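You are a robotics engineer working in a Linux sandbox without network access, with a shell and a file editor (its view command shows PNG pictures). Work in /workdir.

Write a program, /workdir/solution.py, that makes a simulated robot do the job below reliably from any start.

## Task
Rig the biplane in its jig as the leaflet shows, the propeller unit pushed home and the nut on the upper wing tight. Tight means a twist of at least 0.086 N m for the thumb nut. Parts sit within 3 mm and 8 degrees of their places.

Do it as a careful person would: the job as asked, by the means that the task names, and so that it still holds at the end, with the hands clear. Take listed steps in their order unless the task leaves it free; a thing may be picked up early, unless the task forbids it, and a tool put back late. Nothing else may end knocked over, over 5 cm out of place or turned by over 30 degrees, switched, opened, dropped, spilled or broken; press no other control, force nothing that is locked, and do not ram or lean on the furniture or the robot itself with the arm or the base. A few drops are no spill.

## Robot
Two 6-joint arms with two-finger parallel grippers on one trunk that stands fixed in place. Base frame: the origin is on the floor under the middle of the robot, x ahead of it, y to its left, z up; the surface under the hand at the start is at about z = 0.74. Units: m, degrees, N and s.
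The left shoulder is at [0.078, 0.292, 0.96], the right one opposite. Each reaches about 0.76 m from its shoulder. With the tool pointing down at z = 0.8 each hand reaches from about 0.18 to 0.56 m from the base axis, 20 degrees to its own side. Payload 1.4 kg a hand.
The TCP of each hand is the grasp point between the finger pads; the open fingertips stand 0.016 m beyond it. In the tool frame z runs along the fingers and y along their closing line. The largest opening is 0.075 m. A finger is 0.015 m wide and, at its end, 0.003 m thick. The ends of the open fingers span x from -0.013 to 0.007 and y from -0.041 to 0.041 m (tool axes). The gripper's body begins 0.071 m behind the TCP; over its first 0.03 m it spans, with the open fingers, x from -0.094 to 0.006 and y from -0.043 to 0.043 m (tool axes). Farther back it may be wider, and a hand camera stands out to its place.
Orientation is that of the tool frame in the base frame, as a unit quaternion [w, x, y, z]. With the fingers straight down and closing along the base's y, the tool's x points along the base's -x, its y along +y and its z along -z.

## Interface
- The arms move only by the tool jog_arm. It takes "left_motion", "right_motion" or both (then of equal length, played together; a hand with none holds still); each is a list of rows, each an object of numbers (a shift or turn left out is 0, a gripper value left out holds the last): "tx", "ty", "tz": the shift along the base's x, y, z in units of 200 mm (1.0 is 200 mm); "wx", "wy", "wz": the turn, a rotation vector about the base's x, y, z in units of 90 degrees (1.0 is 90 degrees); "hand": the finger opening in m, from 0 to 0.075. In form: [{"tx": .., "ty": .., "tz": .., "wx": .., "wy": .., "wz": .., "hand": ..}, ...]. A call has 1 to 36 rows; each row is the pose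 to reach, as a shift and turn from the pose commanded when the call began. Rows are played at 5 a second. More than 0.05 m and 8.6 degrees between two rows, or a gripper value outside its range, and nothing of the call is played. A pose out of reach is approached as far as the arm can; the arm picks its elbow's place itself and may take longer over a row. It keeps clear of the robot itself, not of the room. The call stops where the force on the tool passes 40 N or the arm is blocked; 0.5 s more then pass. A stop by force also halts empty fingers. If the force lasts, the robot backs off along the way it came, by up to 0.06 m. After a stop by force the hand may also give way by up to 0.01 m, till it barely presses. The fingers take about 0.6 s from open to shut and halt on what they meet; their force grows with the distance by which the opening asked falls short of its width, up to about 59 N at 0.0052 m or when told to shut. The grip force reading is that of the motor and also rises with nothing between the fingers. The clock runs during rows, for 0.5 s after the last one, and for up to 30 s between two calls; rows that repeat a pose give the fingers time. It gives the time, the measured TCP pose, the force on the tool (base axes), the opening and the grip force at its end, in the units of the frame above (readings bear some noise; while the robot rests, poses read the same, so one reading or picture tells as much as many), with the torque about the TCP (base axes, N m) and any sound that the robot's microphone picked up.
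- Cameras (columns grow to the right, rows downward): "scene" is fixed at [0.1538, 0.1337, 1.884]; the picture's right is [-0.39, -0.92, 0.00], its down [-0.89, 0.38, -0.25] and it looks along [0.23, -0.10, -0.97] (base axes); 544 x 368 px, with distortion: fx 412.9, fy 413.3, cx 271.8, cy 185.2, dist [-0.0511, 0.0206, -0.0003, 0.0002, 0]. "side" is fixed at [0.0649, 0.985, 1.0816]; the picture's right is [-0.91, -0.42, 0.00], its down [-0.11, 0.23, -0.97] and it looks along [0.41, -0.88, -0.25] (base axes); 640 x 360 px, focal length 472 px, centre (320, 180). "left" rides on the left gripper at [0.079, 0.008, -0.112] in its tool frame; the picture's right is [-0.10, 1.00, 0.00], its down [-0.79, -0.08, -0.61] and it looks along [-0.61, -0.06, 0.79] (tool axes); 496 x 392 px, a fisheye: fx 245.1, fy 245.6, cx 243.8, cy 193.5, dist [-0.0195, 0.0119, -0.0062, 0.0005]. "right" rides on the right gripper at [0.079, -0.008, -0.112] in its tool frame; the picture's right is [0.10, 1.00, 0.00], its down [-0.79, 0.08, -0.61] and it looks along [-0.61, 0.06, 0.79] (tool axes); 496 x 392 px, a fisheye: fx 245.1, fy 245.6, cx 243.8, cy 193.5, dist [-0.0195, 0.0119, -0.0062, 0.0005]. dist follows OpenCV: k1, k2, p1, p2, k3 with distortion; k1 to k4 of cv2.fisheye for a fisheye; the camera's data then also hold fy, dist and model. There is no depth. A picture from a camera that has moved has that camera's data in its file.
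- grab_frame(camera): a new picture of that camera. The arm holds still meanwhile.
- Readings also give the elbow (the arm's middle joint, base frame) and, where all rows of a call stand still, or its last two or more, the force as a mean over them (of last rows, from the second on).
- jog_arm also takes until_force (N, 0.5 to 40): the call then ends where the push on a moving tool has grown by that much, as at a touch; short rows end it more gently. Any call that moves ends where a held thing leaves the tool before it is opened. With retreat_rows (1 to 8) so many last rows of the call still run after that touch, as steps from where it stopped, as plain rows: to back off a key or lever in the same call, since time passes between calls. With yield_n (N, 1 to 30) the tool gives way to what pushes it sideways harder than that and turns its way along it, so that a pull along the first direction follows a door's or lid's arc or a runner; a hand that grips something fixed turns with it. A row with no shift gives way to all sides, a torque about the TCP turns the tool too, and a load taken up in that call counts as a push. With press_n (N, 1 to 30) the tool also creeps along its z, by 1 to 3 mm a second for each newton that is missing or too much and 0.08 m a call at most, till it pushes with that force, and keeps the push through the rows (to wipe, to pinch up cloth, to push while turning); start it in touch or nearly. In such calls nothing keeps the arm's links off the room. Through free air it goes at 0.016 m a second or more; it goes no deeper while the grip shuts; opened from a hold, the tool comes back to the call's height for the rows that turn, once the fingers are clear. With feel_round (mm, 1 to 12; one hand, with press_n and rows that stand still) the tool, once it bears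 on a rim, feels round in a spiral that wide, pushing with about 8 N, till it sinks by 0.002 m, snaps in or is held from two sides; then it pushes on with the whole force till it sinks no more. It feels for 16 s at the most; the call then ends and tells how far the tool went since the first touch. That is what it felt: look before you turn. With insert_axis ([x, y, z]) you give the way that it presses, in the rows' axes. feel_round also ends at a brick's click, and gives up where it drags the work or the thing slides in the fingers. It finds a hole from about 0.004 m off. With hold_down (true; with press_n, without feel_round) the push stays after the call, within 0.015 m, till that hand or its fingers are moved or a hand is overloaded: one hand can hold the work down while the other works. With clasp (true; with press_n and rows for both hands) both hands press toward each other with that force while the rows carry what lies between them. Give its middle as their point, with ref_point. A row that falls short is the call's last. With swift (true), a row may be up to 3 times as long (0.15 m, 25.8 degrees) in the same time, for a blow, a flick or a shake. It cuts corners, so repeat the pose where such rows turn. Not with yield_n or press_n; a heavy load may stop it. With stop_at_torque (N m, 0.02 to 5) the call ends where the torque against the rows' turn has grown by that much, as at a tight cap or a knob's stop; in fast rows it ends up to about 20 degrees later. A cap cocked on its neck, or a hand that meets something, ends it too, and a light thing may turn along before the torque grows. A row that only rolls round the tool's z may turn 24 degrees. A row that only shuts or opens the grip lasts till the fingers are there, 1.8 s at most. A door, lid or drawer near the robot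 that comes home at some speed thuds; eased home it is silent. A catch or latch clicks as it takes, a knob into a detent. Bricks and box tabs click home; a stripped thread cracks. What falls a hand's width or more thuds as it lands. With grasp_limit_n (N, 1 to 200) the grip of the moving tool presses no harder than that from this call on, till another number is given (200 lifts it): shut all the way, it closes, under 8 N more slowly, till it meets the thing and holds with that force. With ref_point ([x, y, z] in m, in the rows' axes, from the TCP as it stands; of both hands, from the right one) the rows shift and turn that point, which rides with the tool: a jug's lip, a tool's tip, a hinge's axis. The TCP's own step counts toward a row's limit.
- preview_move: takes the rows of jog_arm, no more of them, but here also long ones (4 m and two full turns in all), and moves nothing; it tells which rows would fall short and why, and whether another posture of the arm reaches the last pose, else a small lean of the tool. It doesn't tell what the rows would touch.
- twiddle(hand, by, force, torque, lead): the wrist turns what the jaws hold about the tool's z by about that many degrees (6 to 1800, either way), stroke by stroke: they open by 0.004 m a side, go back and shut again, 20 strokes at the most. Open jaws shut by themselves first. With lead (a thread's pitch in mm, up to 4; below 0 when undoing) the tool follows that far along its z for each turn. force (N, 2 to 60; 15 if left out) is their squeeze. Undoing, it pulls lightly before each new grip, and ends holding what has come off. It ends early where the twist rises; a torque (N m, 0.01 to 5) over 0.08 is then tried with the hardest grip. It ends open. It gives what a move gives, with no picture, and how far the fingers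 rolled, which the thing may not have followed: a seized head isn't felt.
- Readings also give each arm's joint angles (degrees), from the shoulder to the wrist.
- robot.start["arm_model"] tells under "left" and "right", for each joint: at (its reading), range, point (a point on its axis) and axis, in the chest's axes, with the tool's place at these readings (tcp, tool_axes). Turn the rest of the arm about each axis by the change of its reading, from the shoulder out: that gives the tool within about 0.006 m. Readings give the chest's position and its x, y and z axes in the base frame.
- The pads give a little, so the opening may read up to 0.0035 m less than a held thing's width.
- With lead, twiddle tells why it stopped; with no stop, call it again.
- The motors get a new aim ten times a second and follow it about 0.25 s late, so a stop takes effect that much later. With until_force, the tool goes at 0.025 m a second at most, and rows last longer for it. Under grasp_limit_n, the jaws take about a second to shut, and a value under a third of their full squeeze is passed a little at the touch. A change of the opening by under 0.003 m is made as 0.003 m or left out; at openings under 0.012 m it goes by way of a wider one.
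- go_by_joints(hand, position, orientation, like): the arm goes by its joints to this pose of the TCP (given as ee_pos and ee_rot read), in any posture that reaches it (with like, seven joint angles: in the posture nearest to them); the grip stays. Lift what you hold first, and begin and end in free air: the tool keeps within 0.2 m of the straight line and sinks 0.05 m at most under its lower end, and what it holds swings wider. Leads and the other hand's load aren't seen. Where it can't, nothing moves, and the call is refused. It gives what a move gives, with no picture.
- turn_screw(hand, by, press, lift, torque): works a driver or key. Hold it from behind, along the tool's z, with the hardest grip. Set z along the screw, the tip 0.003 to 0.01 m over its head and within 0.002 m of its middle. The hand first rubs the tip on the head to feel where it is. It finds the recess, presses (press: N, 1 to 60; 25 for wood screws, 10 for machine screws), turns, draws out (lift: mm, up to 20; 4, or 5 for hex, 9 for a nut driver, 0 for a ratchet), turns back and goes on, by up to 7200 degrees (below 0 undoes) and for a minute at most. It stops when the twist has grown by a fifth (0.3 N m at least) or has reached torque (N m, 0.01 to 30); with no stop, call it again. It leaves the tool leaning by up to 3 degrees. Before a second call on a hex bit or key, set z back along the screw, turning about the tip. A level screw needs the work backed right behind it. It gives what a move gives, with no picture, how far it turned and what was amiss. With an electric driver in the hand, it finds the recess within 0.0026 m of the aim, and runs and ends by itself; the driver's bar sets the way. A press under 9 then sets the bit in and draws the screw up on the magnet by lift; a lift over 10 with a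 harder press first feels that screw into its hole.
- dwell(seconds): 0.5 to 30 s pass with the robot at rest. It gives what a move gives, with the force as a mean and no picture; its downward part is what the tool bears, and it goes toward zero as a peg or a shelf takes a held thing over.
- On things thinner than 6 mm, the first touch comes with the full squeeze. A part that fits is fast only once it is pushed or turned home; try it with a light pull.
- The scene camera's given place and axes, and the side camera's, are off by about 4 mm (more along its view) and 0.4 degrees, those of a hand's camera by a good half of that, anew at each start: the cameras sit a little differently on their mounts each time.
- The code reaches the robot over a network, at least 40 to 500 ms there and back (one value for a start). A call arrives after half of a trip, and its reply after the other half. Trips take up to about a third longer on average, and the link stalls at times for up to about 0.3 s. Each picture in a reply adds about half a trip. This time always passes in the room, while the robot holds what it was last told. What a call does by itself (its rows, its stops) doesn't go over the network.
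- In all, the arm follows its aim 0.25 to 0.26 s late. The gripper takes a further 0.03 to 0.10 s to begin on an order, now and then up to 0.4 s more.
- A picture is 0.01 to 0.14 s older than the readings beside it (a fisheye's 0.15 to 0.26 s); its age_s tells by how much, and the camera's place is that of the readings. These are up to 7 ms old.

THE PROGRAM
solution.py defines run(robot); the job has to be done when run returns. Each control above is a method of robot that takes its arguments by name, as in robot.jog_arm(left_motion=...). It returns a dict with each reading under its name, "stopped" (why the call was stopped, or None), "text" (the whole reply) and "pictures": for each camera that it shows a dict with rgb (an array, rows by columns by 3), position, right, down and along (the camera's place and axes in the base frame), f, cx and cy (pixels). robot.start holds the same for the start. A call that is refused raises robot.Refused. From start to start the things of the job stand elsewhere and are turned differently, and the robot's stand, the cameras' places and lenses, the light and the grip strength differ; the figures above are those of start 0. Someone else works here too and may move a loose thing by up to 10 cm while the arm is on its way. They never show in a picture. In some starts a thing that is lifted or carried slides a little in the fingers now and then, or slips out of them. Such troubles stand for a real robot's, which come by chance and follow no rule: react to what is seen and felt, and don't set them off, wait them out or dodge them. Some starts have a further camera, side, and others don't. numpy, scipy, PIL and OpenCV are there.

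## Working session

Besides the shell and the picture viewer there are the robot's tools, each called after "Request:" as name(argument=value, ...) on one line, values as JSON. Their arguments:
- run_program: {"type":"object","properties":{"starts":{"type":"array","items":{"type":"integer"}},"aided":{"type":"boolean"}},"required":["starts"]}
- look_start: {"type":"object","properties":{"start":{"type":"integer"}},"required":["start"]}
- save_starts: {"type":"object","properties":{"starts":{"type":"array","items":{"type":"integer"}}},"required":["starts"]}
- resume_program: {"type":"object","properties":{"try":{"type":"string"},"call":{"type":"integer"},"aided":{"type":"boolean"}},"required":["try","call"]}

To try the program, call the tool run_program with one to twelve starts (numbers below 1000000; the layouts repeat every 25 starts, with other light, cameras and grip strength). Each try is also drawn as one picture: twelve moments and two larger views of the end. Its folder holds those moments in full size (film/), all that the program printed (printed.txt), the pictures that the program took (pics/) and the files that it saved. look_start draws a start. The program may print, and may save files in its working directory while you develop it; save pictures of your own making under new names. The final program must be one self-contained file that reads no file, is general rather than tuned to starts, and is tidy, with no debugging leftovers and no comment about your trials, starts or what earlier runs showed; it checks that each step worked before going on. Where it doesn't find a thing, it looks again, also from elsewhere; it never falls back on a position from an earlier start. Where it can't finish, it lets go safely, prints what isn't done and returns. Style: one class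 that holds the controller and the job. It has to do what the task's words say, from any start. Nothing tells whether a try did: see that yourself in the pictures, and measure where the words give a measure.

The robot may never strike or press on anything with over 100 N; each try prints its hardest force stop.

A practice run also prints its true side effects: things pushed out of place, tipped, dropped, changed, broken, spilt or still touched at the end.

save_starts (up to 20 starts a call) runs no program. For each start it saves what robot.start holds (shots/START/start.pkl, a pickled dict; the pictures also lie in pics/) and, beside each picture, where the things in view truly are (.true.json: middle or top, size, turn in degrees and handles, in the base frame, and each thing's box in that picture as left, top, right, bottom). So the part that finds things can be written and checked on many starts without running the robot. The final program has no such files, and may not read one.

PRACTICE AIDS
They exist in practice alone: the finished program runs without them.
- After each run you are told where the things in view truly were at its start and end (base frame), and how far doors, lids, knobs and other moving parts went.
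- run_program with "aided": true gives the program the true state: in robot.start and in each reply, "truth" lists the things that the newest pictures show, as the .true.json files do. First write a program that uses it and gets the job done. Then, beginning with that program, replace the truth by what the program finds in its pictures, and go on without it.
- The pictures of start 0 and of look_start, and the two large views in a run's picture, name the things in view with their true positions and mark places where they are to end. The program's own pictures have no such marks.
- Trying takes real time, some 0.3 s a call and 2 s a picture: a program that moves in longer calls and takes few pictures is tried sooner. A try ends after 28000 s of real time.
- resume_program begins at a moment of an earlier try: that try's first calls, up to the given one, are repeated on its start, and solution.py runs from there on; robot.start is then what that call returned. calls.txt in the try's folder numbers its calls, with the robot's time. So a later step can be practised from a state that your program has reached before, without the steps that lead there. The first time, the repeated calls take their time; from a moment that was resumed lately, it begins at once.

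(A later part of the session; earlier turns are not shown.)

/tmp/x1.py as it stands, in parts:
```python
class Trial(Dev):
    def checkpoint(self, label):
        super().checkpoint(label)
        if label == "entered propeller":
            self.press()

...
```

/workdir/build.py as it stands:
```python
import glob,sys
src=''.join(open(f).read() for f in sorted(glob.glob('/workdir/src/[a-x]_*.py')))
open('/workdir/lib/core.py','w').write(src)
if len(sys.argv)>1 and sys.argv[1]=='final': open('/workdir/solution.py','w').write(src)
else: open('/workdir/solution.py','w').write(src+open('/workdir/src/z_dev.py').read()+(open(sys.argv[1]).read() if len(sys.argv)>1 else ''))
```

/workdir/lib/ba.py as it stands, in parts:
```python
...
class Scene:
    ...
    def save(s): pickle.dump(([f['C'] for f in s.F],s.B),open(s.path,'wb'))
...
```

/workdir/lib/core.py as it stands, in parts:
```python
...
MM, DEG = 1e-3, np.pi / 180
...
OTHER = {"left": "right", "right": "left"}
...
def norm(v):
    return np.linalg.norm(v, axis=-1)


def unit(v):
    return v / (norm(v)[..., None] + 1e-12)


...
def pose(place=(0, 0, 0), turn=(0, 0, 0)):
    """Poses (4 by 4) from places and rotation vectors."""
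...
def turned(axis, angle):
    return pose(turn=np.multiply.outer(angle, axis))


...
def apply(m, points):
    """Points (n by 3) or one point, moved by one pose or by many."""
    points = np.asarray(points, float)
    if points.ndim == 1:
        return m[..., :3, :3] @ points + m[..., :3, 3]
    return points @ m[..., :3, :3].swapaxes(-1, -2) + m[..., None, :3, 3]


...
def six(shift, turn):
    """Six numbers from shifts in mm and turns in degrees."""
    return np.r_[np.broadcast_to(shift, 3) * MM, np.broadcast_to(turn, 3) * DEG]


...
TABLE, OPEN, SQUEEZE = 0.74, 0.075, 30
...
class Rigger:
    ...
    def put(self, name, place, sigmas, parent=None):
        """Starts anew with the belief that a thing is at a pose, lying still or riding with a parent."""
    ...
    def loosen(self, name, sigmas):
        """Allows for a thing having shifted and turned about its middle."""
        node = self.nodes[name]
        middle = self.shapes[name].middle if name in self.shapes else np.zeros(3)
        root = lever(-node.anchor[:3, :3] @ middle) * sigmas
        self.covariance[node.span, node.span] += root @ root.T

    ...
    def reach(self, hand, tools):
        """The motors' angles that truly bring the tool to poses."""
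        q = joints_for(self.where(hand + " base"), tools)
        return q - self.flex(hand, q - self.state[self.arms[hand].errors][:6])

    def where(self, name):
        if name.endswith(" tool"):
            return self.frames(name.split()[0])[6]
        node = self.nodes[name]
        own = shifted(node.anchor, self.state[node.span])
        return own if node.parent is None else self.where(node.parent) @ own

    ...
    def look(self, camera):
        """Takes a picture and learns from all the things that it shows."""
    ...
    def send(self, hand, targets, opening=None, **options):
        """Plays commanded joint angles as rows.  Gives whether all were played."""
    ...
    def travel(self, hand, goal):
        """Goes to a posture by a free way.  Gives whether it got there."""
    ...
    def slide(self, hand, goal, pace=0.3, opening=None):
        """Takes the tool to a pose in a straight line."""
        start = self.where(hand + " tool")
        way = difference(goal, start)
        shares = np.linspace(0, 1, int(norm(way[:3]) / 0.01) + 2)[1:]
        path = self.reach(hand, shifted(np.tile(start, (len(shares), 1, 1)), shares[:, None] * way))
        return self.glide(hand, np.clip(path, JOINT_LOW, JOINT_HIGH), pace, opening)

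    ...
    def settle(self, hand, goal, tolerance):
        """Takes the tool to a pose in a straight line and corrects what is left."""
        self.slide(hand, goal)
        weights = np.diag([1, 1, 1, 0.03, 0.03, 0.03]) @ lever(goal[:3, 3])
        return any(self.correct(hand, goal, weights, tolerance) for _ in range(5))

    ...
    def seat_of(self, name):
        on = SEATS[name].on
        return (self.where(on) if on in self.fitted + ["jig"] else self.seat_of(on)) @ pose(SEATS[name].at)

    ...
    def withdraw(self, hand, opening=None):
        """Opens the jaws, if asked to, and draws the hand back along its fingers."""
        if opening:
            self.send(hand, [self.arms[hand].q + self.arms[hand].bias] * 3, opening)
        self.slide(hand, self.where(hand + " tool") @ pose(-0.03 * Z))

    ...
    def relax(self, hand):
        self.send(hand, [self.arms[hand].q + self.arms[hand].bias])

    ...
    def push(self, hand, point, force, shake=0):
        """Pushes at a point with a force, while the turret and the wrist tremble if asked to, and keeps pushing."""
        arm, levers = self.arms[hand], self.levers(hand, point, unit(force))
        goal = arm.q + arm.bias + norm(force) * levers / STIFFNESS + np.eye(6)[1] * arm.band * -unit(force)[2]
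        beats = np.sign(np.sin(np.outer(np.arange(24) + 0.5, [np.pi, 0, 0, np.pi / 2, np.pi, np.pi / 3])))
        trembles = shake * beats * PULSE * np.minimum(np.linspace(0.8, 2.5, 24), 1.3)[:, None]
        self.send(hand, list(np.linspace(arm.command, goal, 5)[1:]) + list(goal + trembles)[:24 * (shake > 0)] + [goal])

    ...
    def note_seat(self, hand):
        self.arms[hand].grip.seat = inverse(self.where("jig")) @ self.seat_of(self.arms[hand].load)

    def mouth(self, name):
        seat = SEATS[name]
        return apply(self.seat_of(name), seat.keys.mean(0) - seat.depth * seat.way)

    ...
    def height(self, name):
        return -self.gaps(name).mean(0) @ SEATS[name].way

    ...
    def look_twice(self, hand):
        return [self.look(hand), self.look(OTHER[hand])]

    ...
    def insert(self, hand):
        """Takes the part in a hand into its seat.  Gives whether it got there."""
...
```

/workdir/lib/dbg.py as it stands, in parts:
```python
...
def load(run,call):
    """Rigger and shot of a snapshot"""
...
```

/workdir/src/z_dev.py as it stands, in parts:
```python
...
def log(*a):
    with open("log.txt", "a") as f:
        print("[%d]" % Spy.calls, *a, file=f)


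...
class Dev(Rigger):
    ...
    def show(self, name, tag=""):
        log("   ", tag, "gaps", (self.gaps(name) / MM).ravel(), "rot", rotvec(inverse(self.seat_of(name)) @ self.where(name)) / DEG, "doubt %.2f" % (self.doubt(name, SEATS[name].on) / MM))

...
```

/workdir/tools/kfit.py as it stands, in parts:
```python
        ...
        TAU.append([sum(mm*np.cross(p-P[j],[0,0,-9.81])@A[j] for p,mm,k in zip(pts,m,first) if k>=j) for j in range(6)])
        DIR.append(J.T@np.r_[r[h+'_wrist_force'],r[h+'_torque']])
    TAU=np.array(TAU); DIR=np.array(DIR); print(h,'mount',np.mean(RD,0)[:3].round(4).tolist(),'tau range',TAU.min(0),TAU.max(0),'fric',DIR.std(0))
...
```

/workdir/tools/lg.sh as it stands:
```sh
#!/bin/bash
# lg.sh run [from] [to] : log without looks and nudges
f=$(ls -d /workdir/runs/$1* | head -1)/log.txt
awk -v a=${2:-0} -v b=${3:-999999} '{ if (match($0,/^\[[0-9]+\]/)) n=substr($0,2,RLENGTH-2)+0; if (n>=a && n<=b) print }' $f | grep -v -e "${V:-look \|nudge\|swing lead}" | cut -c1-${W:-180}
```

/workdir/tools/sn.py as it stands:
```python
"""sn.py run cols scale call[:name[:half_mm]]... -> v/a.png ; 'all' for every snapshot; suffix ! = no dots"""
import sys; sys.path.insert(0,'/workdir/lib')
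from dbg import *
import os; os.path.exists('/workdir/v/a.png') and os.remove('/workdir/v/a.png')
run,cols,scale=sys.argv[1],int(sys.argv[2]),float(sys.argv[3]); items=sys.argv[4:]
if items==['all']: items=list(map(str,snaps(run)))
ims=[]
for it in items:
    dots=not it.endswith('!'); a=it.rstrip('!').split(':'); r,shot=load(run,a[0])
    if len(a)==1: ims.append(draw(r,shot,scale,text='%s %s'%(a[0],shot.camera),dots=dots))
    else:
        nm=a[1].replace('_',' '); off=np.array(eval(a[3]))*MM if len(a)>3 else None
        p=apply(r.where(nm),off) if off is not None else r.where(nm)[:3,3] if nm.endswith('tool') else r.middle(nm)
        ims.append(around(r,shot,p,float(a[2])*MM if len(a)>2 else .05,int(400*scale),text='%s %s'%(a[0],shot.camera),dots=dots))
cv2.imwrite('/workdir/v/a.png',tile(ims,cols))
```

```bash
cd /workdir && cat > /tmp/x3.py <<'EOF'


class Trial(Dev):
    def trial(self, resumed):
        hand, name = "right", "propeller"
        self.note_seat(hand)
        for force in (7, 11, 15, 19, 23):
            self.push(hand, self.mouth(name), force * self.seat_of(name)[:3, :3] @ unit(np.array([1, 0, -0.2])))
            self.relax(hand)
            self.look_twice(hand)
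            log("force", force)
            self.show(name, "pushed"); self.show("fuselage")
            self.checkpoint("pushed")
            there = self.where(hand + " tool")
            self.slide(hand, pose(-8 * MM * X) @ there)
            self.look_twice(hand)
            self.show(name, "pulled"); self.show("fuselage")
            self.slide(hand, there)
        for force in (3, 5, 8):
            self.push(hand, self.mouth(name), force * self.seat_of(name)[:3, :3] @ unit(np.array([-1, 0, -0.2])))
            self.relax(hand)
            self.look_twice(hand)
            log("pull", force)
            self.show(name, "pulled"); self.show("fuselage")
            if self.height(name) > 3 * MM:
                break
EOF
python3 build.py /tmp/x3.py; echo "030_start9 370" > resume.txt
```

```text
(no output)
```

Request:
resume_program(try="030_start9", call=370)

```text
start 9: the program ran to its end; ended at 701 s after 52 calls; force stops 0; side effects: biplane nose is still touched; biplane fin does not stay where it was left; biplane tail does not stay where it was left; picture: runs/031_start9/film.png
truly, at the start (base frame, m): lower wing middle [0.395, 0.27, 0.76], turned -90.0 degrees; upper wing middle [0.477, 0.27, 0.757], turned -90.0 degrees; tailplane middle [0.557, 0.27, 0.756], turned -90.0 degrees; fuselage middle [0.547, 0.071, 0.775], turned -98.0 degrees; wing strut middle [0.537, -0.364, 0.775], turned -90.0 degrees; wing strut middle [0.537, -0.4, 0.775], turned -90.0 degrees; wing pylon middle [0.615, -0.305, 0.751], turned -146.0 degrees; tail fin middle [0.542, -0.436, 0.77], turned -90.0 degrees; propeller unit middle [0.411, -0.4, 0.771], turned -90.0 degrees; thumb nut middle [0.56, -0.174, 0.746], turned 9.0 degrees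; mailing box lid flap middle [0.3, -0.581, 0.741], turned to 0.0 degrees (shut 90.0, open 0.0); mailing box left lid wing middle [0.191, -0.671, 0.741], turned to 0.0 degrees (shut 90.0, open 0.0); mailing box lid middle [0.3, -0.673, 0.741], turned to 0.0 degrees (shut 90.0, open 0.0); mailing box right lid wing middle [0.409, -0.671, 0.741], turned to 0.0 degrees (shut 90.0, open 0.0); mailing box left back ear middle [0.181, -0.771, 0.741], turned to 0.0 degrees (shut 90.0, open 0.0); mailing box back wall middle [0.3, -0.77, 0.741], turned to -0.0 degrees (shut 90.0, open 0.0)
truly, at the end (base frame, m): lower wing middle [0.465, -0.035, 0.791], turned -90.0 degrees; upper wing middle [0.477, 0.27, 0.757], turned -90.0 degrees; tailplane middle [0.578, -0.034, 0.821], turned -90.0 degrees; fuselage middle [0.502, -0.034, 0.805], turned -90.0 degrees; wing strut middle [0.537, -0.364, 0.775], turned -90.0 degrees; wing strut middle [0.537, -0.4, 0.775], turned -90.0 degrees; wing pylon middle [0.615, -0.305, 0.751], turned -146.0 degrees; tail fin middle [0.582, -0.034, 0.835], turned -90.0 degrees; propeller unit middle [0.394, -0.034, 0.8], turned -90.0 degrees; thumb nut middle [0.56, -0.174, 0.746], turned 9.0 degrees; biplane leaflet middle [0.722, -0.015, 0.885], turned -90.0 degrees
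truly, parts that move: mailing box lid flap turns from 90 (shut) to 0 (open) degrees: 0 at the start, 0 to 0 on the way, 0 at the end; mailing box left lid wing turns from 90 (shut) to 0 (open) degrees: 0 at the start, 0 to 0 on the way, 0 at the end; mailing box lid turns from 90 (shut) to 0 (open) degrees: 0 at the start, 0 to 0 on the way, 0 at the end; mailing box right lid wing turns from 90 (shut) to 0 (open) degrees: 0 at the start, 0 to 0 on the way, 0 at the end; mailing box left back ear turns from 90 (shut) to 0 (open) degrees: 0 at the start, 0 to 0 on the way, 0 at the end; mailing box back wall turns from 90 (shut) to 0 (open) degrees: -0 at the start, -0 to -0 on the way, -0 at the end
```

```bash
cd /workdir && V='look \|nudge\|swing lead\|refit\|MARK' tools/lg.sh 031 | cut -c1-110 | head -60
```

```text
[374] force 7
[374]     pushed gaps [-0.26  0.94 -0.02 -0.33  0.94  0.02] rot [ 0.18 -3.49  0.33] doubt 0.55
[374]      gaps [ 0.61 -0.14 -0.09  0.58 -0.05  0.21] rot [-0.45 -0.2   0.01] doubt 0.38
[377]     pulled gaps [-8.36 -0.42 -0.79 -8.36 -0.42 -0.74] rot [ 0.23 -3.45  0.03] doubt 0.50
[377]      gaps [ 0.52 -0.14 -0.12  0.49 -0.07  0.14] rot [-0.45 -0.17 -0.01] doubt 0.37
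[382] force 11
[382]     pushed gaps [-0.05  0.83 -0.29 -0.12  0.83 -0.27] rot [ 0.14 -3.47  0.32] doubt 0.46
[382]      gaps [ 0.59 -0.05 -0.08  0.55 -0.02  0.22] rot [-0.41 -0.2  -0.03] doubt 0.37
[385]     pulled gaps [-6.99  0.03 -0.43 -6.97  0.03 -0.37] rot [ 0.28 -3.54 -0.09] doubt 0.44
[385]      gaps [ 0.48 -0.   -0.11  0.45 -0.03  0.14] rot [-0.42 -0.16 -0.07] doubt 0.36
[390] force 15
[390]     pushed gaps [ 0.19  0.71 -0.25  0.11  0.71 -0.2 ] rot [ 0.21 -3.31  0.36] doubt 0.42
[390]      gaps [ 0.57  0.08 -0.15  0.54  0.01  0.08] rot [-0.39 -0.15 -0.09] doubt 0.36
[393]     pulled gaps [-7.01 -0.66 -0.48 -6.96 -0.66 -0.41] rot [ 0.32 -3.36 -0.27] doubt 0.42
[393]      gaps [ 0.51  0.03 -0.12  0.49  0.01  0.03] rot [-0.39 -0.1  -0.06] doubt 0.35
[398] force 19
[398]     pushed gaps [ 1.04  0.7  -0.04  0.96  0.7   0.02] rot [ 0.29 -3.4   0.39] doubt 0.42
[398]      gaps [ 0.57  0.14 -0.17  0.55  0.05  0.03] rot [-0.36 -0.13 -0.1 ] doubt 0.35
[401]     pulled gaps [-5.58 -0.32  0.12 -5.53 -0.32  0.2 ] rot [ 0.4  -3.35 -0.25] doubt 0.42
[401]      gaps [ 0.53  0.12 -0.17  0.51  0.02 -0.02] rot [-0.37 -0.1  -0.11] doubt 0.35
[406] force 23
[406]     pushed gaps [1.22 0.59 0.44 1.11 0.59 0.43] rot [-0.02 -3.33  0.51] doubt 0.42
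[406]      gaps [ 0.62  0.2  -0.22  0.6   0.06 -0.06] rot [-0.36 -0.11 -0.14] doubt 0.35
[409]     pulled gaps [-4.91 -0.38  0.49 -4.87 -0.38  0.51] rot [ 0.07 -3.35 -0.18] doubt 0.42
[409]      gaps [ 0.57  0.15 -0.19  0.56  0.01 -0.08] rot [-0.37 -0.07 -0.14] doubt 0.34
[414] pull 3
[414]     pulled gaps [-1.33  0.29 -0.43 -1.53  0.29 -0.49] rot [-0.29 -2.22  0.98] doubt 0.41
[414]      gaps [ 0.49  0.15 -0.3   0.47 -0.06 -0.13] rot [-0.39 -0.11 -0.19] doubt 0.35
[418] pull 5
[418]     pulled gaps [-2.    0.32 -0.56 -2.22  0.31 -0.65] rot [-0.4  -1.7   1.06] doubt 0.41
[418]      gaps [ 0.46  0.16 -0.37  0.43 -0.09 -0.16] rot [-0.43 -0.14 -0.22] doubt 0.35
[422] pull 8
[422]     pulled gaps [-2.39  0.36 -0.45 -2.64  0.35 -0.56] rot [-0.51 -1.29  1.19] doubt 0.41
[422]      gaps [ 0.41  0.15 -0.42  0.38 -0.17 -0.17] rot [-0.46 -0.17 -0.27] doubt 0.35
```

```bash
cd /workdir && grep -E "^\[(373|374|376|377|408|409|421|422)\] (look|refit)" runs/031*/log.txt; python3 tools/sn.py 031 3 1 373! 376! 421! 374! 377! 422!
```

```text
[373] look right q 0.62 jig 113/0.67 LW 60/0.57 tai 3/0.04 LS 14/0.46 RS 18/0.47 UW 62/0.59 fus 61/0.23 nut 6/0.74 pro 73/0.54
[374] look left q 0.64 jig 117/0.70 LW 66/0.53 UW 40/0.71 fus 106/0.54 pyl 3/0.84 pro 14/0.54
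[376] look right q 0.64 jig 118/0.65 LW 64/0.60 tai 3/0.03 LS 15/0.46 RS 18/0.45 UW 61/0.56 fus 47/0.32 nut 6/0.76 pro 73/0.55
[377] look left q 0.62 jig 116/0.69 LW 66/0.52 fin 3/0.66 UW 40/0.69 fus 110/0.48 pyl 3/0.83 pro 14/0.51
[408] look right q 0.64 jig 112/0.68 LW 61/0.61 tai 3/0.02 LS 14/0.44 RS 18/0.47 UW 62/0.57 fus 55/0.31 nut 7/0.77 pro 74/0.43
[409] look left q 0.64 jig 116/0.70 LW 64/0.53 UW 39/0.72 fus 107/0.55 pyl 3/0.85 pro 15/0.42
[421] look right q 0.62 jig 117/0.67 LW 66/0.53 tai 3/0.00 LS 13/0.47 RS 18/0.48 UW 64/0.57 fus 59/0.26 nut 6/0.61 pro 74/0.48
[422] look left q 0.62 jig 116/0.71 LW 66/0.51 fin 3/0.50 UW 39/0.71 fus 104/0.44 pyl 3/0.85 pro 14/0.48
```

View /workdir/v/a.png

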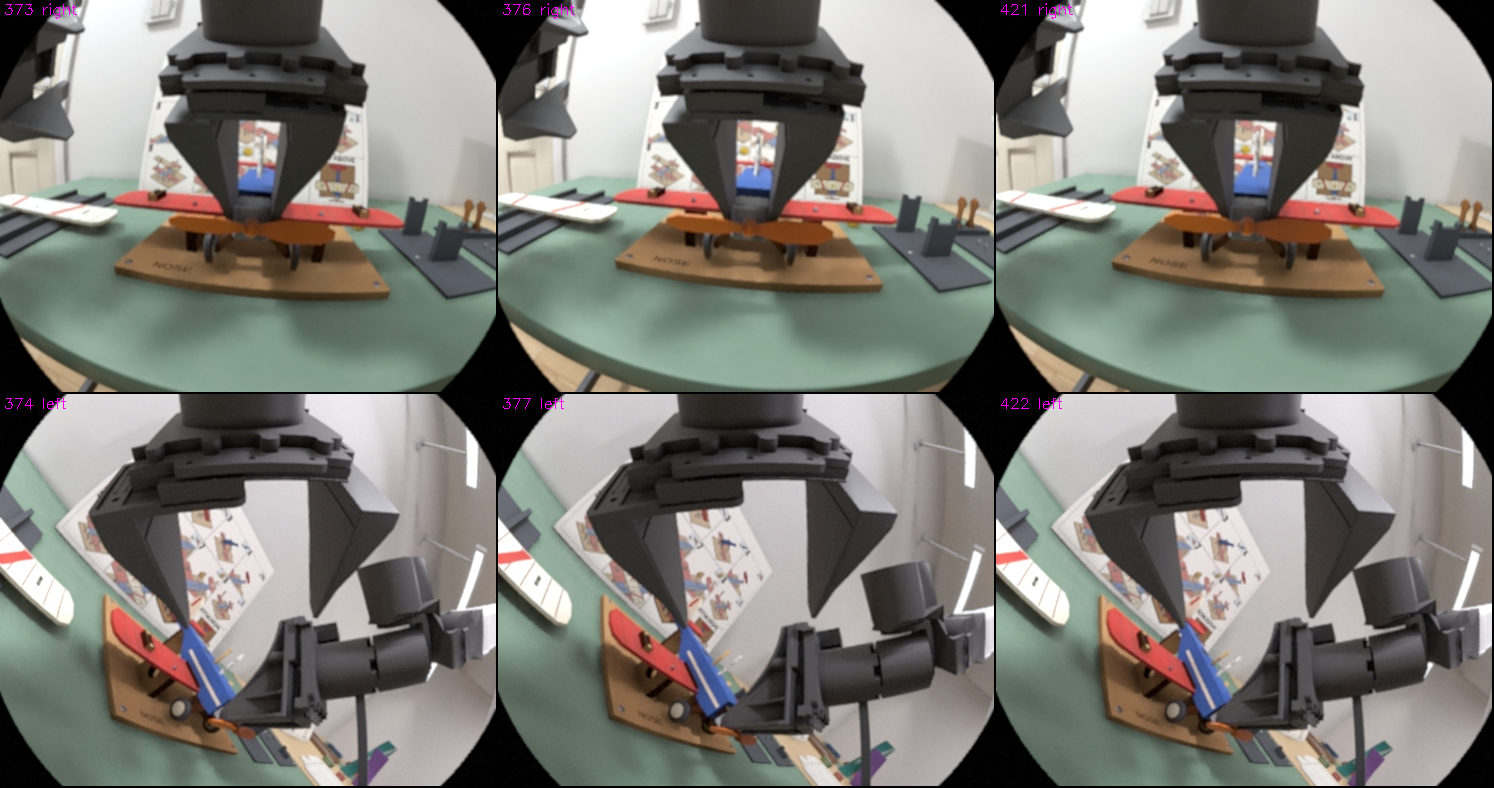

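```bash
cd /workdir && python3 - <<'EOF'
import pickle,sys,numpy as np,cv2
sys.path.insert(0,'lib')
from types import SimpleNamespace
import core
sys.modules['__main__'].Bag=SimpleNamespace
out=[]
for c in (374,377,406,409,414,422):
    m,s=pickle.load(open('runs/031_start9/snaps/%04d.pkl'%c,'rb'))
    im=s.image[280:370,175:275]
    im=cv2.resize(im,None,fx=4,fy=4,interpolation=cv2.INTER_CUBIC)
    cv2.putText(im,str(c),(2,14),0,0.5,(255,0,255),1)
    out.append(im)
cv2.imwrite('v/a.png',np.vstack([np.hstack(out[:3]),np.hstack(out[3:])])[...,::-1])
EOF
```

```text
(no output)
```

View /workdir/v/a.png

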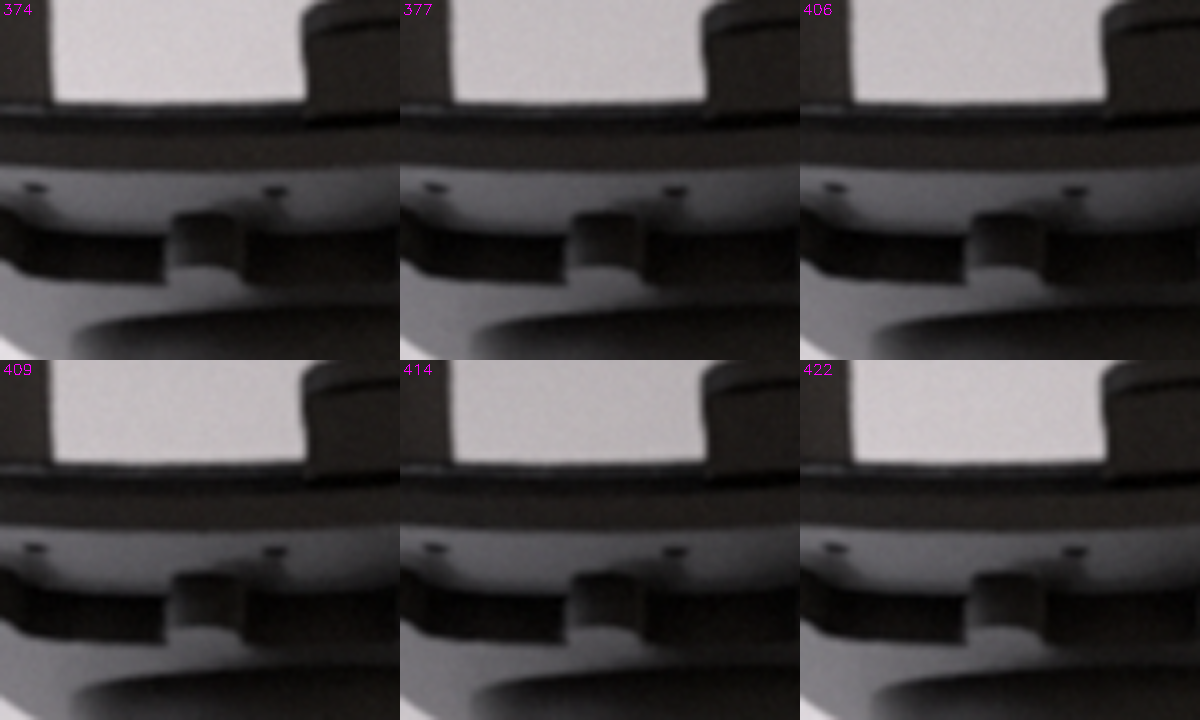

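```bash
cd /workdir && python3 - <<'EOF'
import pickle,sys,numpy as np,cv2
sys.path.insert(0,'lib')
import core
out=[]
for c in (374,377,406,409,414,422):
    m,s=pickle.load(open('runs/031_start9/snaps/%04d.pkl'%c,'rb'))
    im=s.image[::-1,::-1][280:360,180:280]
    im=cv2.resize(im,None,fx=3.5,fy=3.5,interpolation=cv2.INTER_CUBIC)
    cv2.putText(im,str(c),(2,14),0,0.5,(255,0,255),1)
    out.append(im)
cv2.imwrite('v/a.png',np.vstack([np.hstack(out[:3]),np.hstack(out[3:])])[...,::-1])
EOF
```

```text
(no output)
```

View /workdir/v/a.png

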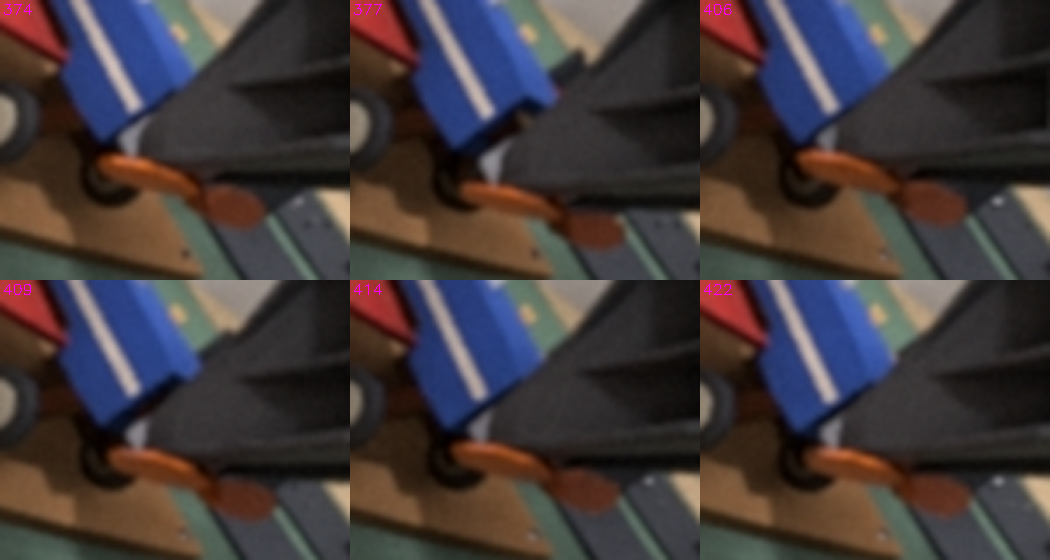

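```bash
cd /workdir && ls v | head -80 | tr '\n' ' '; python3 -c "
from PIL import Image
im=Image.open('runs/030_start9/film.png'); print(im.size)
w,h=im.size
im.crop((0,int(h*0.55),w,h)).save('v/a.png')"
```

```text
a.png b.png c.png m0.png m18.png m9.png (1280, 1000)
```

View /workdir/v/a.png

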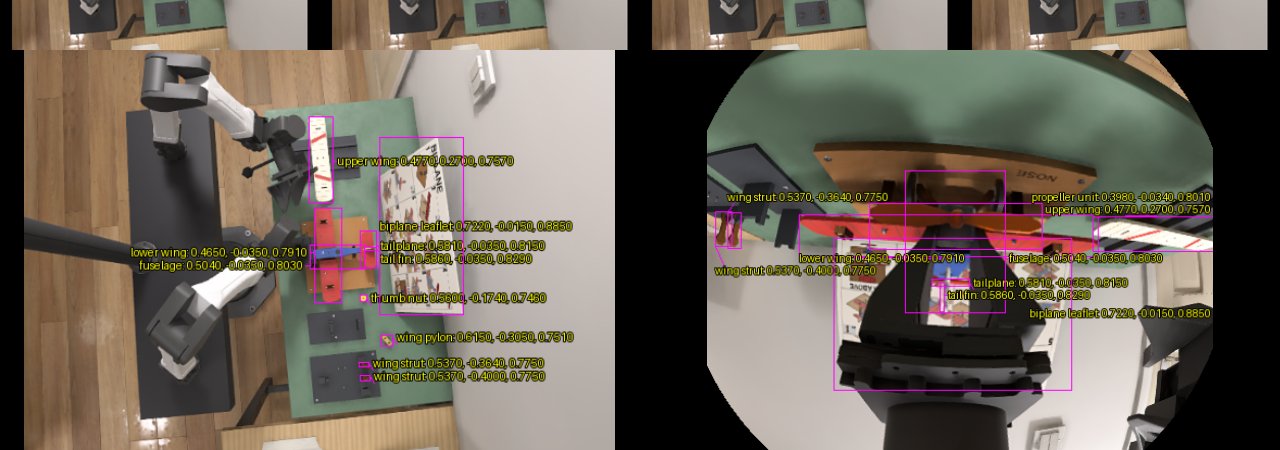

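```bash
cd /workdir && python3 - <<'EOF'
import glob,json,numpy as np
best=[]
for f in glob.glob('runs/00[1-5]*/pics/*.json'):
    if 'true' in f or 'scene' in f or 'side' in f: continue
    d=json.load(open(f))
    p=np.array(d['position']); a=np.array(d['along'])
    t=np.array([0.70,0.0,0.88])-p
    best.append((np.linalg.norm(t)+0.5*(1-t@a/np.linalg.norm(t)),f,p.round(2),a.round(2)))
best.sort(key=lambda x:x[0])
for b in best[:6]: print(b)
EOF
```

```text
(np.float64(0.21536725460466696), 'runs/004_start16/pics/015_left.json', array([0.52, 0.07, 0.91]), array([ 0.98, -0.06, -0.16]))
(np.float64(0.21779682827108746), 'runs/004_start16/pics/013_left.json', array([0.52, 0.07, 0.91]), array([ 0.98, -0.07, -0.18]))
(np.float64(0.36626049998352966), 'runs/004_start16/pics/029_right.json', array([ 0.54, -0.16,  0.86]), array([ 0.98,  0.07, -0.18]))
(np.float64(0.3689814168265832), 'runs/004_start16/pics/010_left.json', array([0.4 , 0.07, 1.07]), array([ 0.89, -0.08, -0.46]))
(np.float64(0.3726844469699043), 'runs/004_start16/pics/008_left.json', array([0.4 , 0.07, 1.07]), array([ 0.89, -0.08, -0.46]))
(np.float64(0.38327205641171214), 'runs/004_start16/pics/006_left.json', array([0.39, 0.07, 1.08]), array([ 0.88, -0.09, -0.46]))
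```

```bash
cd /workdir && python3 -c "
from PIL import Image
im=Image.open('runs/004_start16/pics/015_left.png').rotate(180); im=im.resize((im.width*2,im.height*2),Image.BICUBIC); im.save('v/a.png')"
```

```text
(no output)
```

View /workdir/v/a.png

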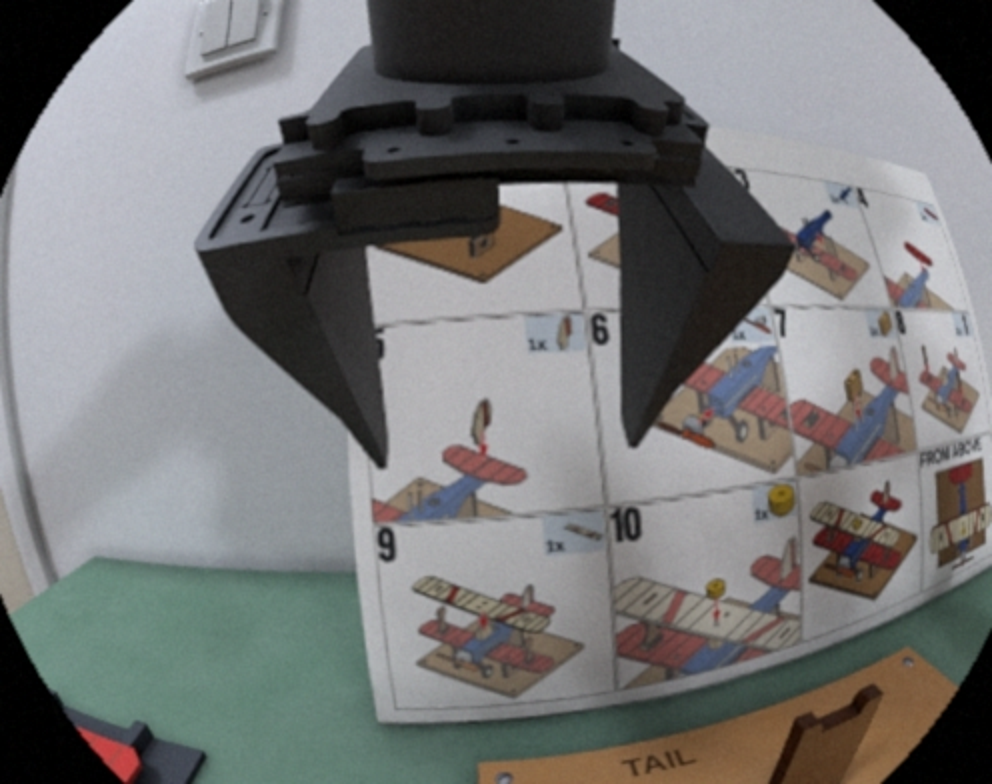

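```bash
cd /workdir && cat > /tmp/x3.py <<'EOF'


class Trial(Dev):
    def trial(self, resumed):
        hand, name = "right", "propeller"
        arm = self.arms[hand]
        arm.opening = 0
        grip = pose(np.array([-34, 0, 0]) * MM) @ turned(Y, 100 * DEG) @ pose(-16 * MM * Z)
        q = self.reach(hand, self.seat_of(name) @ grip @ pose(-0.025 * Z))
        log("q", q / DEG)
        self.travel(hand, q)
        for back in (0.015, 0.005):
            self.look_twice(hand)
            self.settle(hand, self.where(name) @ grip @ pose(-back * Z), 0.7 * MM)
        self.look_twice(hand)
        self.slide(hand, self.seat_of(name) @ grip)
        self.checkpoint("touch")
        for force in (4, 8, 14, 20, 26, 32):
            self.push(hand, apply(self.where(name), -0.034 * X), force * self.seat_of(name)[:3, :3] @ unit(np.array([1, 0, -0.1])))
            log("force", force, self.robot.last[hand + "_wrist_force"], "lag", (self.arms[hand].command - self.arms[hand].q) / DEG)
            self.loosen(name, six(0.7, 1))
            self.look(OTHER[hand])
            self.show(name, "pushing"); self.show("fuselage")
            self.relax(hand)
            self.loosen(name, six(0.7, 1))
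            self.look_twice(hand)
            self.show(name, "pushed"); self.show("fuselage")
        self.withdraw(hand)
        self.checkpoint("pressed")
        grip = pose(np.array([-11, 0, 1]) * MM) @ turned(Y, (180 - 35) * DEG) @ pose(-9 * MM * Z)
        arm.opening = 0.04
        self.travel(hand, self.reach(hand, self.where(name) @ grip @ pose(-0.03 * Z)))
        for back in (0.016, 0):
            self.look_twice(hand)
            self.settle(hand, self.where(name) @ grip @ pose(-back * Z), 1 * MM)
        self.look_twice(hand)
        self.show(name, "before")
        self.send(hand, [arm.command] * 7, 0, grasp_limit_n=SQUEEZE)
        self.put(name, self.where(name), six(1, 1), hand + " tool")
        arm.load = name
        self.slide(hand, pose(-8 * MM * X) @ self.where(hand + " tool"))
        self.look_twice(hand)
        self.show(name, "pulled"); self.show("fuselage")
EOF
python3 build.py /tmp/x3.py; echo "030_start9 352" > resume.txt
```

```text
(no output)
```

Request:
resume_program(try="030_start9", call=352)

```text
start 9: the program ran to its end; ended at 715 s after 72 calls; force stops 0; side effects: biplane nose is still touched; picture: runs/032_start9/film.png
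truly, at the start (base frame, m): lower wing middle [0.395, 0.27, 0.76], turned -90.0 degrees; upper wing middle [0.477, 0.27, 0.757], turned -90.0 degrees; tailplane middle [0.557, 0.27, 0.756], turned -90.0 degrees; fuselage middle [0.547, 0.071, 0.775], turned -98.0 degrees; wing strut middle [0.537, -0.364, 0.775], turned -90.0 degrees; wing strut middle [0.537, -0.4, 0.775], turned -90.0 degrees; wing pylon middle [0.615, -0.305, 0.751], turned -146.0 degrees; tail fin middle [0.542, -0.436, 0.77], turned -90.0 degrees; propeller unit middle [0.411, -0.4, 0.771], turned -90.0 degrees; thumb nut middle [0.56, -0.174, 0.746], turned 9.0 degrees; mailing box lid flap middle [0.3, -0.581, 0.741], turned to 0.0 degrees (shut 90.0, open 0.0); mailing box left lid wing middle [0.191, -0.671, 0.741], turned to 0.0 degrees (shut 90.0, open 0.0); mailing box lid middle [0.3, -0.673, 0.741], turned to 0.0 degrees (shut 90.0, open 0.0); mailing box right lid wing middle [0.409, -0.671, 0.741], turned to 0.0 degrees (shut 90.0, open 0.0); mailing box left back ear middle [0.181, -0.771, 0.741], turned to 0.0 degrees (shut 90.0, open 0.0); mailing box back wall middle [0.3, -0.77, 0.741], turned to -0.0 degrees (shut 90.0, open 0.0)
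truly, at the end (base frame, m): lower wing middle [0.465, -0.035, 0.791], turned -90.0 degrees; upper wing middle [0.477, 0.27, 0.757], turned -90.0 degrees; tailplane middle [0.58, -0.034, 0.815], turned -90.0 degrees; fuselage middle [0.503, -0.035, 0.803], turned -90.0 degrees; wing strut middle [0.537, -0.364, 0.775], turned -90.0 degrees; wing strut middle [0.537, -0.4, 0.775], turned -90.0 degrees; wing pylon middle [0.615, -0.305, 0.751], turned -146.0 degrees; tail fin middle [0.585, -0.035, 0.829], turned -90.0 degrees; propeller unit middle [0.389, -0.036, 0.799], turned -89.0 degrees; thumb nut middle [0.56, -0.174, 0.746], turned 9.0 degrees; biplane leaflet middle [0.722, -0.015, 0.885], turned -90.0 degrees
truly, parts that move: mailing box lid flap turns from 90 (shut) to 0 (open) degrees: 0 at the start, 0 to 0 on the way, 0 at the end; mailing box left lid wing turns from 90 (shut) to 0 (open) degrees: 0 at the start, 0 to 0 on the way, 0 at the end; mailing box lid turns from 90 (shut) to 0 (open) degrees: 0 at the start, 0 to 0 on the way, 0 at the end; mailing box right lid wing turns from 90 (shut) to 0 (open) degrees: 0 at the start, 0 to 0 on the way, 0 at the end; mailing box left back ear turns from 90 (shut) to 0 (open) degrees: 0 at the start, 0 to 0 on the way, 0 at the end; mailing box back wall turns from 90 (shut) to 0 (open) degrees: -0 at the start, -0 to -0 on the way, -0 at the end
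```

```bash
cd /workdir && V='look \|nudge\|swing lead\|refit' tools/lg.sh 032 | cut -c1-110 | head -60
```

```text
[352] q [ 62.83  41.74  54.84 -70.36 -60.71  20.06]
[352] travel right False [ 62.83  41.74  54.84 -70.36 -60.71  20.06] 0.9s
[357] STOP jog_arm out of reach
[363] settle right False [-0.19  0.17 -0.11 -0.11 -4.81  0.37] in 9
[366] STOP jog_arm out of reach
[372] settle right False [-0.09  0.25 -0.61 -0.06 -5.5  -0.75] in 7
[375] STOP jog_arm out of reach
[376] MARK touch clock 663.9
[377] force 4 [-1.0, 0.4, 0.4] lag [-0.39 -0.18 -0.38 -0.82 -0.47 -0.16]
[378]     pushing gaps [-1.16  0.14 -1.04 -0.89  0.13 -1.03] rot [-0.   -3.1  -1.32] doubt 1.11
[378]      gaps [ 0.45 -0.23  0.03  0.45  0.14  0.04] rot [-0.49 -0.01  0.19] doubt 0.39
[381]     pushed gaps [-1.17  0.14 -1.04 -0.92  0.14 -1.02] rot [ 0.07 -3.22 -1.18] doubt 1.35
[381]      gaps [ 0.41 -0.23  0.06  0.42  0.1  -0.01] rot [-0.51  0.05  0.16] doubt 0.38
[382] force 8 [-0.6, -0.6, -0.7] lag [-0.29 -0.2  -0.83 -1.69 -0.98 -0.19]
[383]     pushing gaps [-1.08  0.04 -1.05 -0.84  0.04 -1.03] rot [ 0.08 -3.27 -1.15] doubt 1.54
[383]      gaps [ 0.4  -0.22  0.05  0.41  0.08 -0.04] rot [-0.49  0.05  0.14] doubt 0.38
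[386]     pushed gaps [-0.99 -0.06 -1.1  -0.77 -0.06 -1.08] rot [ 0.03 -3.31 -1.06] doubt 1.68
[386]      gaps [ 0.37 -0.2   0.05  0.38  0.06 -0.1 ] rot [-0.49  0.1   0.12] doubt 0.37
[387] force 14 [-8.3, -0.2, 0.0] lag [-1.61 -0.42 -1.41 -3.13 -1.49 -0.36]
[388]     pushing gaps [-0.17 -0.18 -0.5   0.1  -0.18 -0.51] rot [-0.07 -2.22 -1.27] doubt 1.82
[388]      gaps [ 0.41 -0.16  0.04  0.42  0.09 -0.11] rot [-0.46  0.1   0.11] doubt 0.37
[391]     pushed gaps [-0.25 -0.34 -0.92 -0.05 -0.35 -0.97] rot [-0.27 -1.45 -0.98] doubt 1.88
[391]      gaps [ 0.4  -0.08  0.08  0.42  0.08 -0.1 ] rot [-0.45  0.12  0.06] doubt 0.36
[392] force 20 [-16.6, 0.5, 1.4] lag [-3.41 -0.62 -2.14 -5.7  -2.57 -0.28]
[393]     pushing gaps [ 0.3  -0.53 -0.78  0.52 -0.53 -0.88] rot [-0.45 -0.71 -1.06] doubt 1.98
[393]      gaps [ 0.42 -0.06  0.17  0.45  0.12 -0.05] rot [-0.4   0.15  0.07] doubt 0.36
[396]     pushed gaps [-0.16 -0.48 -1.77 -0.08 -0.48 -1.86] rot [-0.43 -0.24 -0.38] doubt 2.00
[396]      gaps [ 0.36 -0.05  0.14  0.38  0.1  -0.05] rot [-0.39  0.13  0.05] doubt 0.36
[397] force 26 [-22.0, 1.1, 2.4] lag [-4.46 -0.84 -2.75 -7.39 -3.27 -0.38]
[398]     pushing gaps [ 0.38 -0.43 -1.17  0.46 -0.43 -1.31] rot [-0.67 -0.02 -0.39] doubt 2.11
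[398]      gaps [ 0.38 -0.02  0.22  0.41  0.14 -0.  ] rot [-0.35  0.15  0.07] doubt 0.36
[401]     pushed gaps [-0.21 -0.35 -1.95 -0.21 -0.35 -2.09] rot [-0.68  0.06 -0.03] doubt 2.13
[401]      gaps [ 0.35 -0.03  0.16  0.37  0.13 -0.02] rot [-0.34  0.12  0.07] doubt 0.35
[402] force 32 [-27.5, 1.0, 1.3] lag [-5.52 -1.1  -3.37 -9.13 -3.93 -0.54]
[403]     pushing gaps [ 0.33 -0.44 -1.22  0.41 -0.44 -1.37] rot [-0.71  0.14 -0.38] doubt 2.17
[403]      gaps [0.37 0.01 0.25 0.4  0.19 0.02] rot [-0.31  0.15  0.08] doubt 0.35
[406]     pushed gaps [-0.49 -0.23 -2.35 -0.51 -0.23 -2.49] rot [-0.65 -0.09  0.08] doubt 2.21
[406]      gaps [ 0.34 -0.07  0.19  0.36  0.14  0.05] rot [-0.33  0.1   0.1 ] doubt 0.35
[407] MARK pressed clock 690.2
[414] settle right True [-0.69 -0.24  0.52  0.21  0.54  0.03] in 4
[418] settle right True [ 0.46 -0.36 -0.31 -0.03  0.16 -0.01] in 2
[420]     before gaps [-0.44 -0.68 -1.31 -0.47 -0.68 -1.43] rot [-0.57 -2.48  0.14] doubt 0.49
[424]     pulled gaps [-7.96 -0.63 -1.5  -8.09 -0.63 -1.62] rot [-0.56 -3.07  0.64] doubt 0.72
[424]      gaps [ 0.18 -0.06 -0.09  0.18  0.14 -0.12] rot [-0.28  0.02  0.1 ] doubt 0.33
[424] MARK end clock 713.9
```

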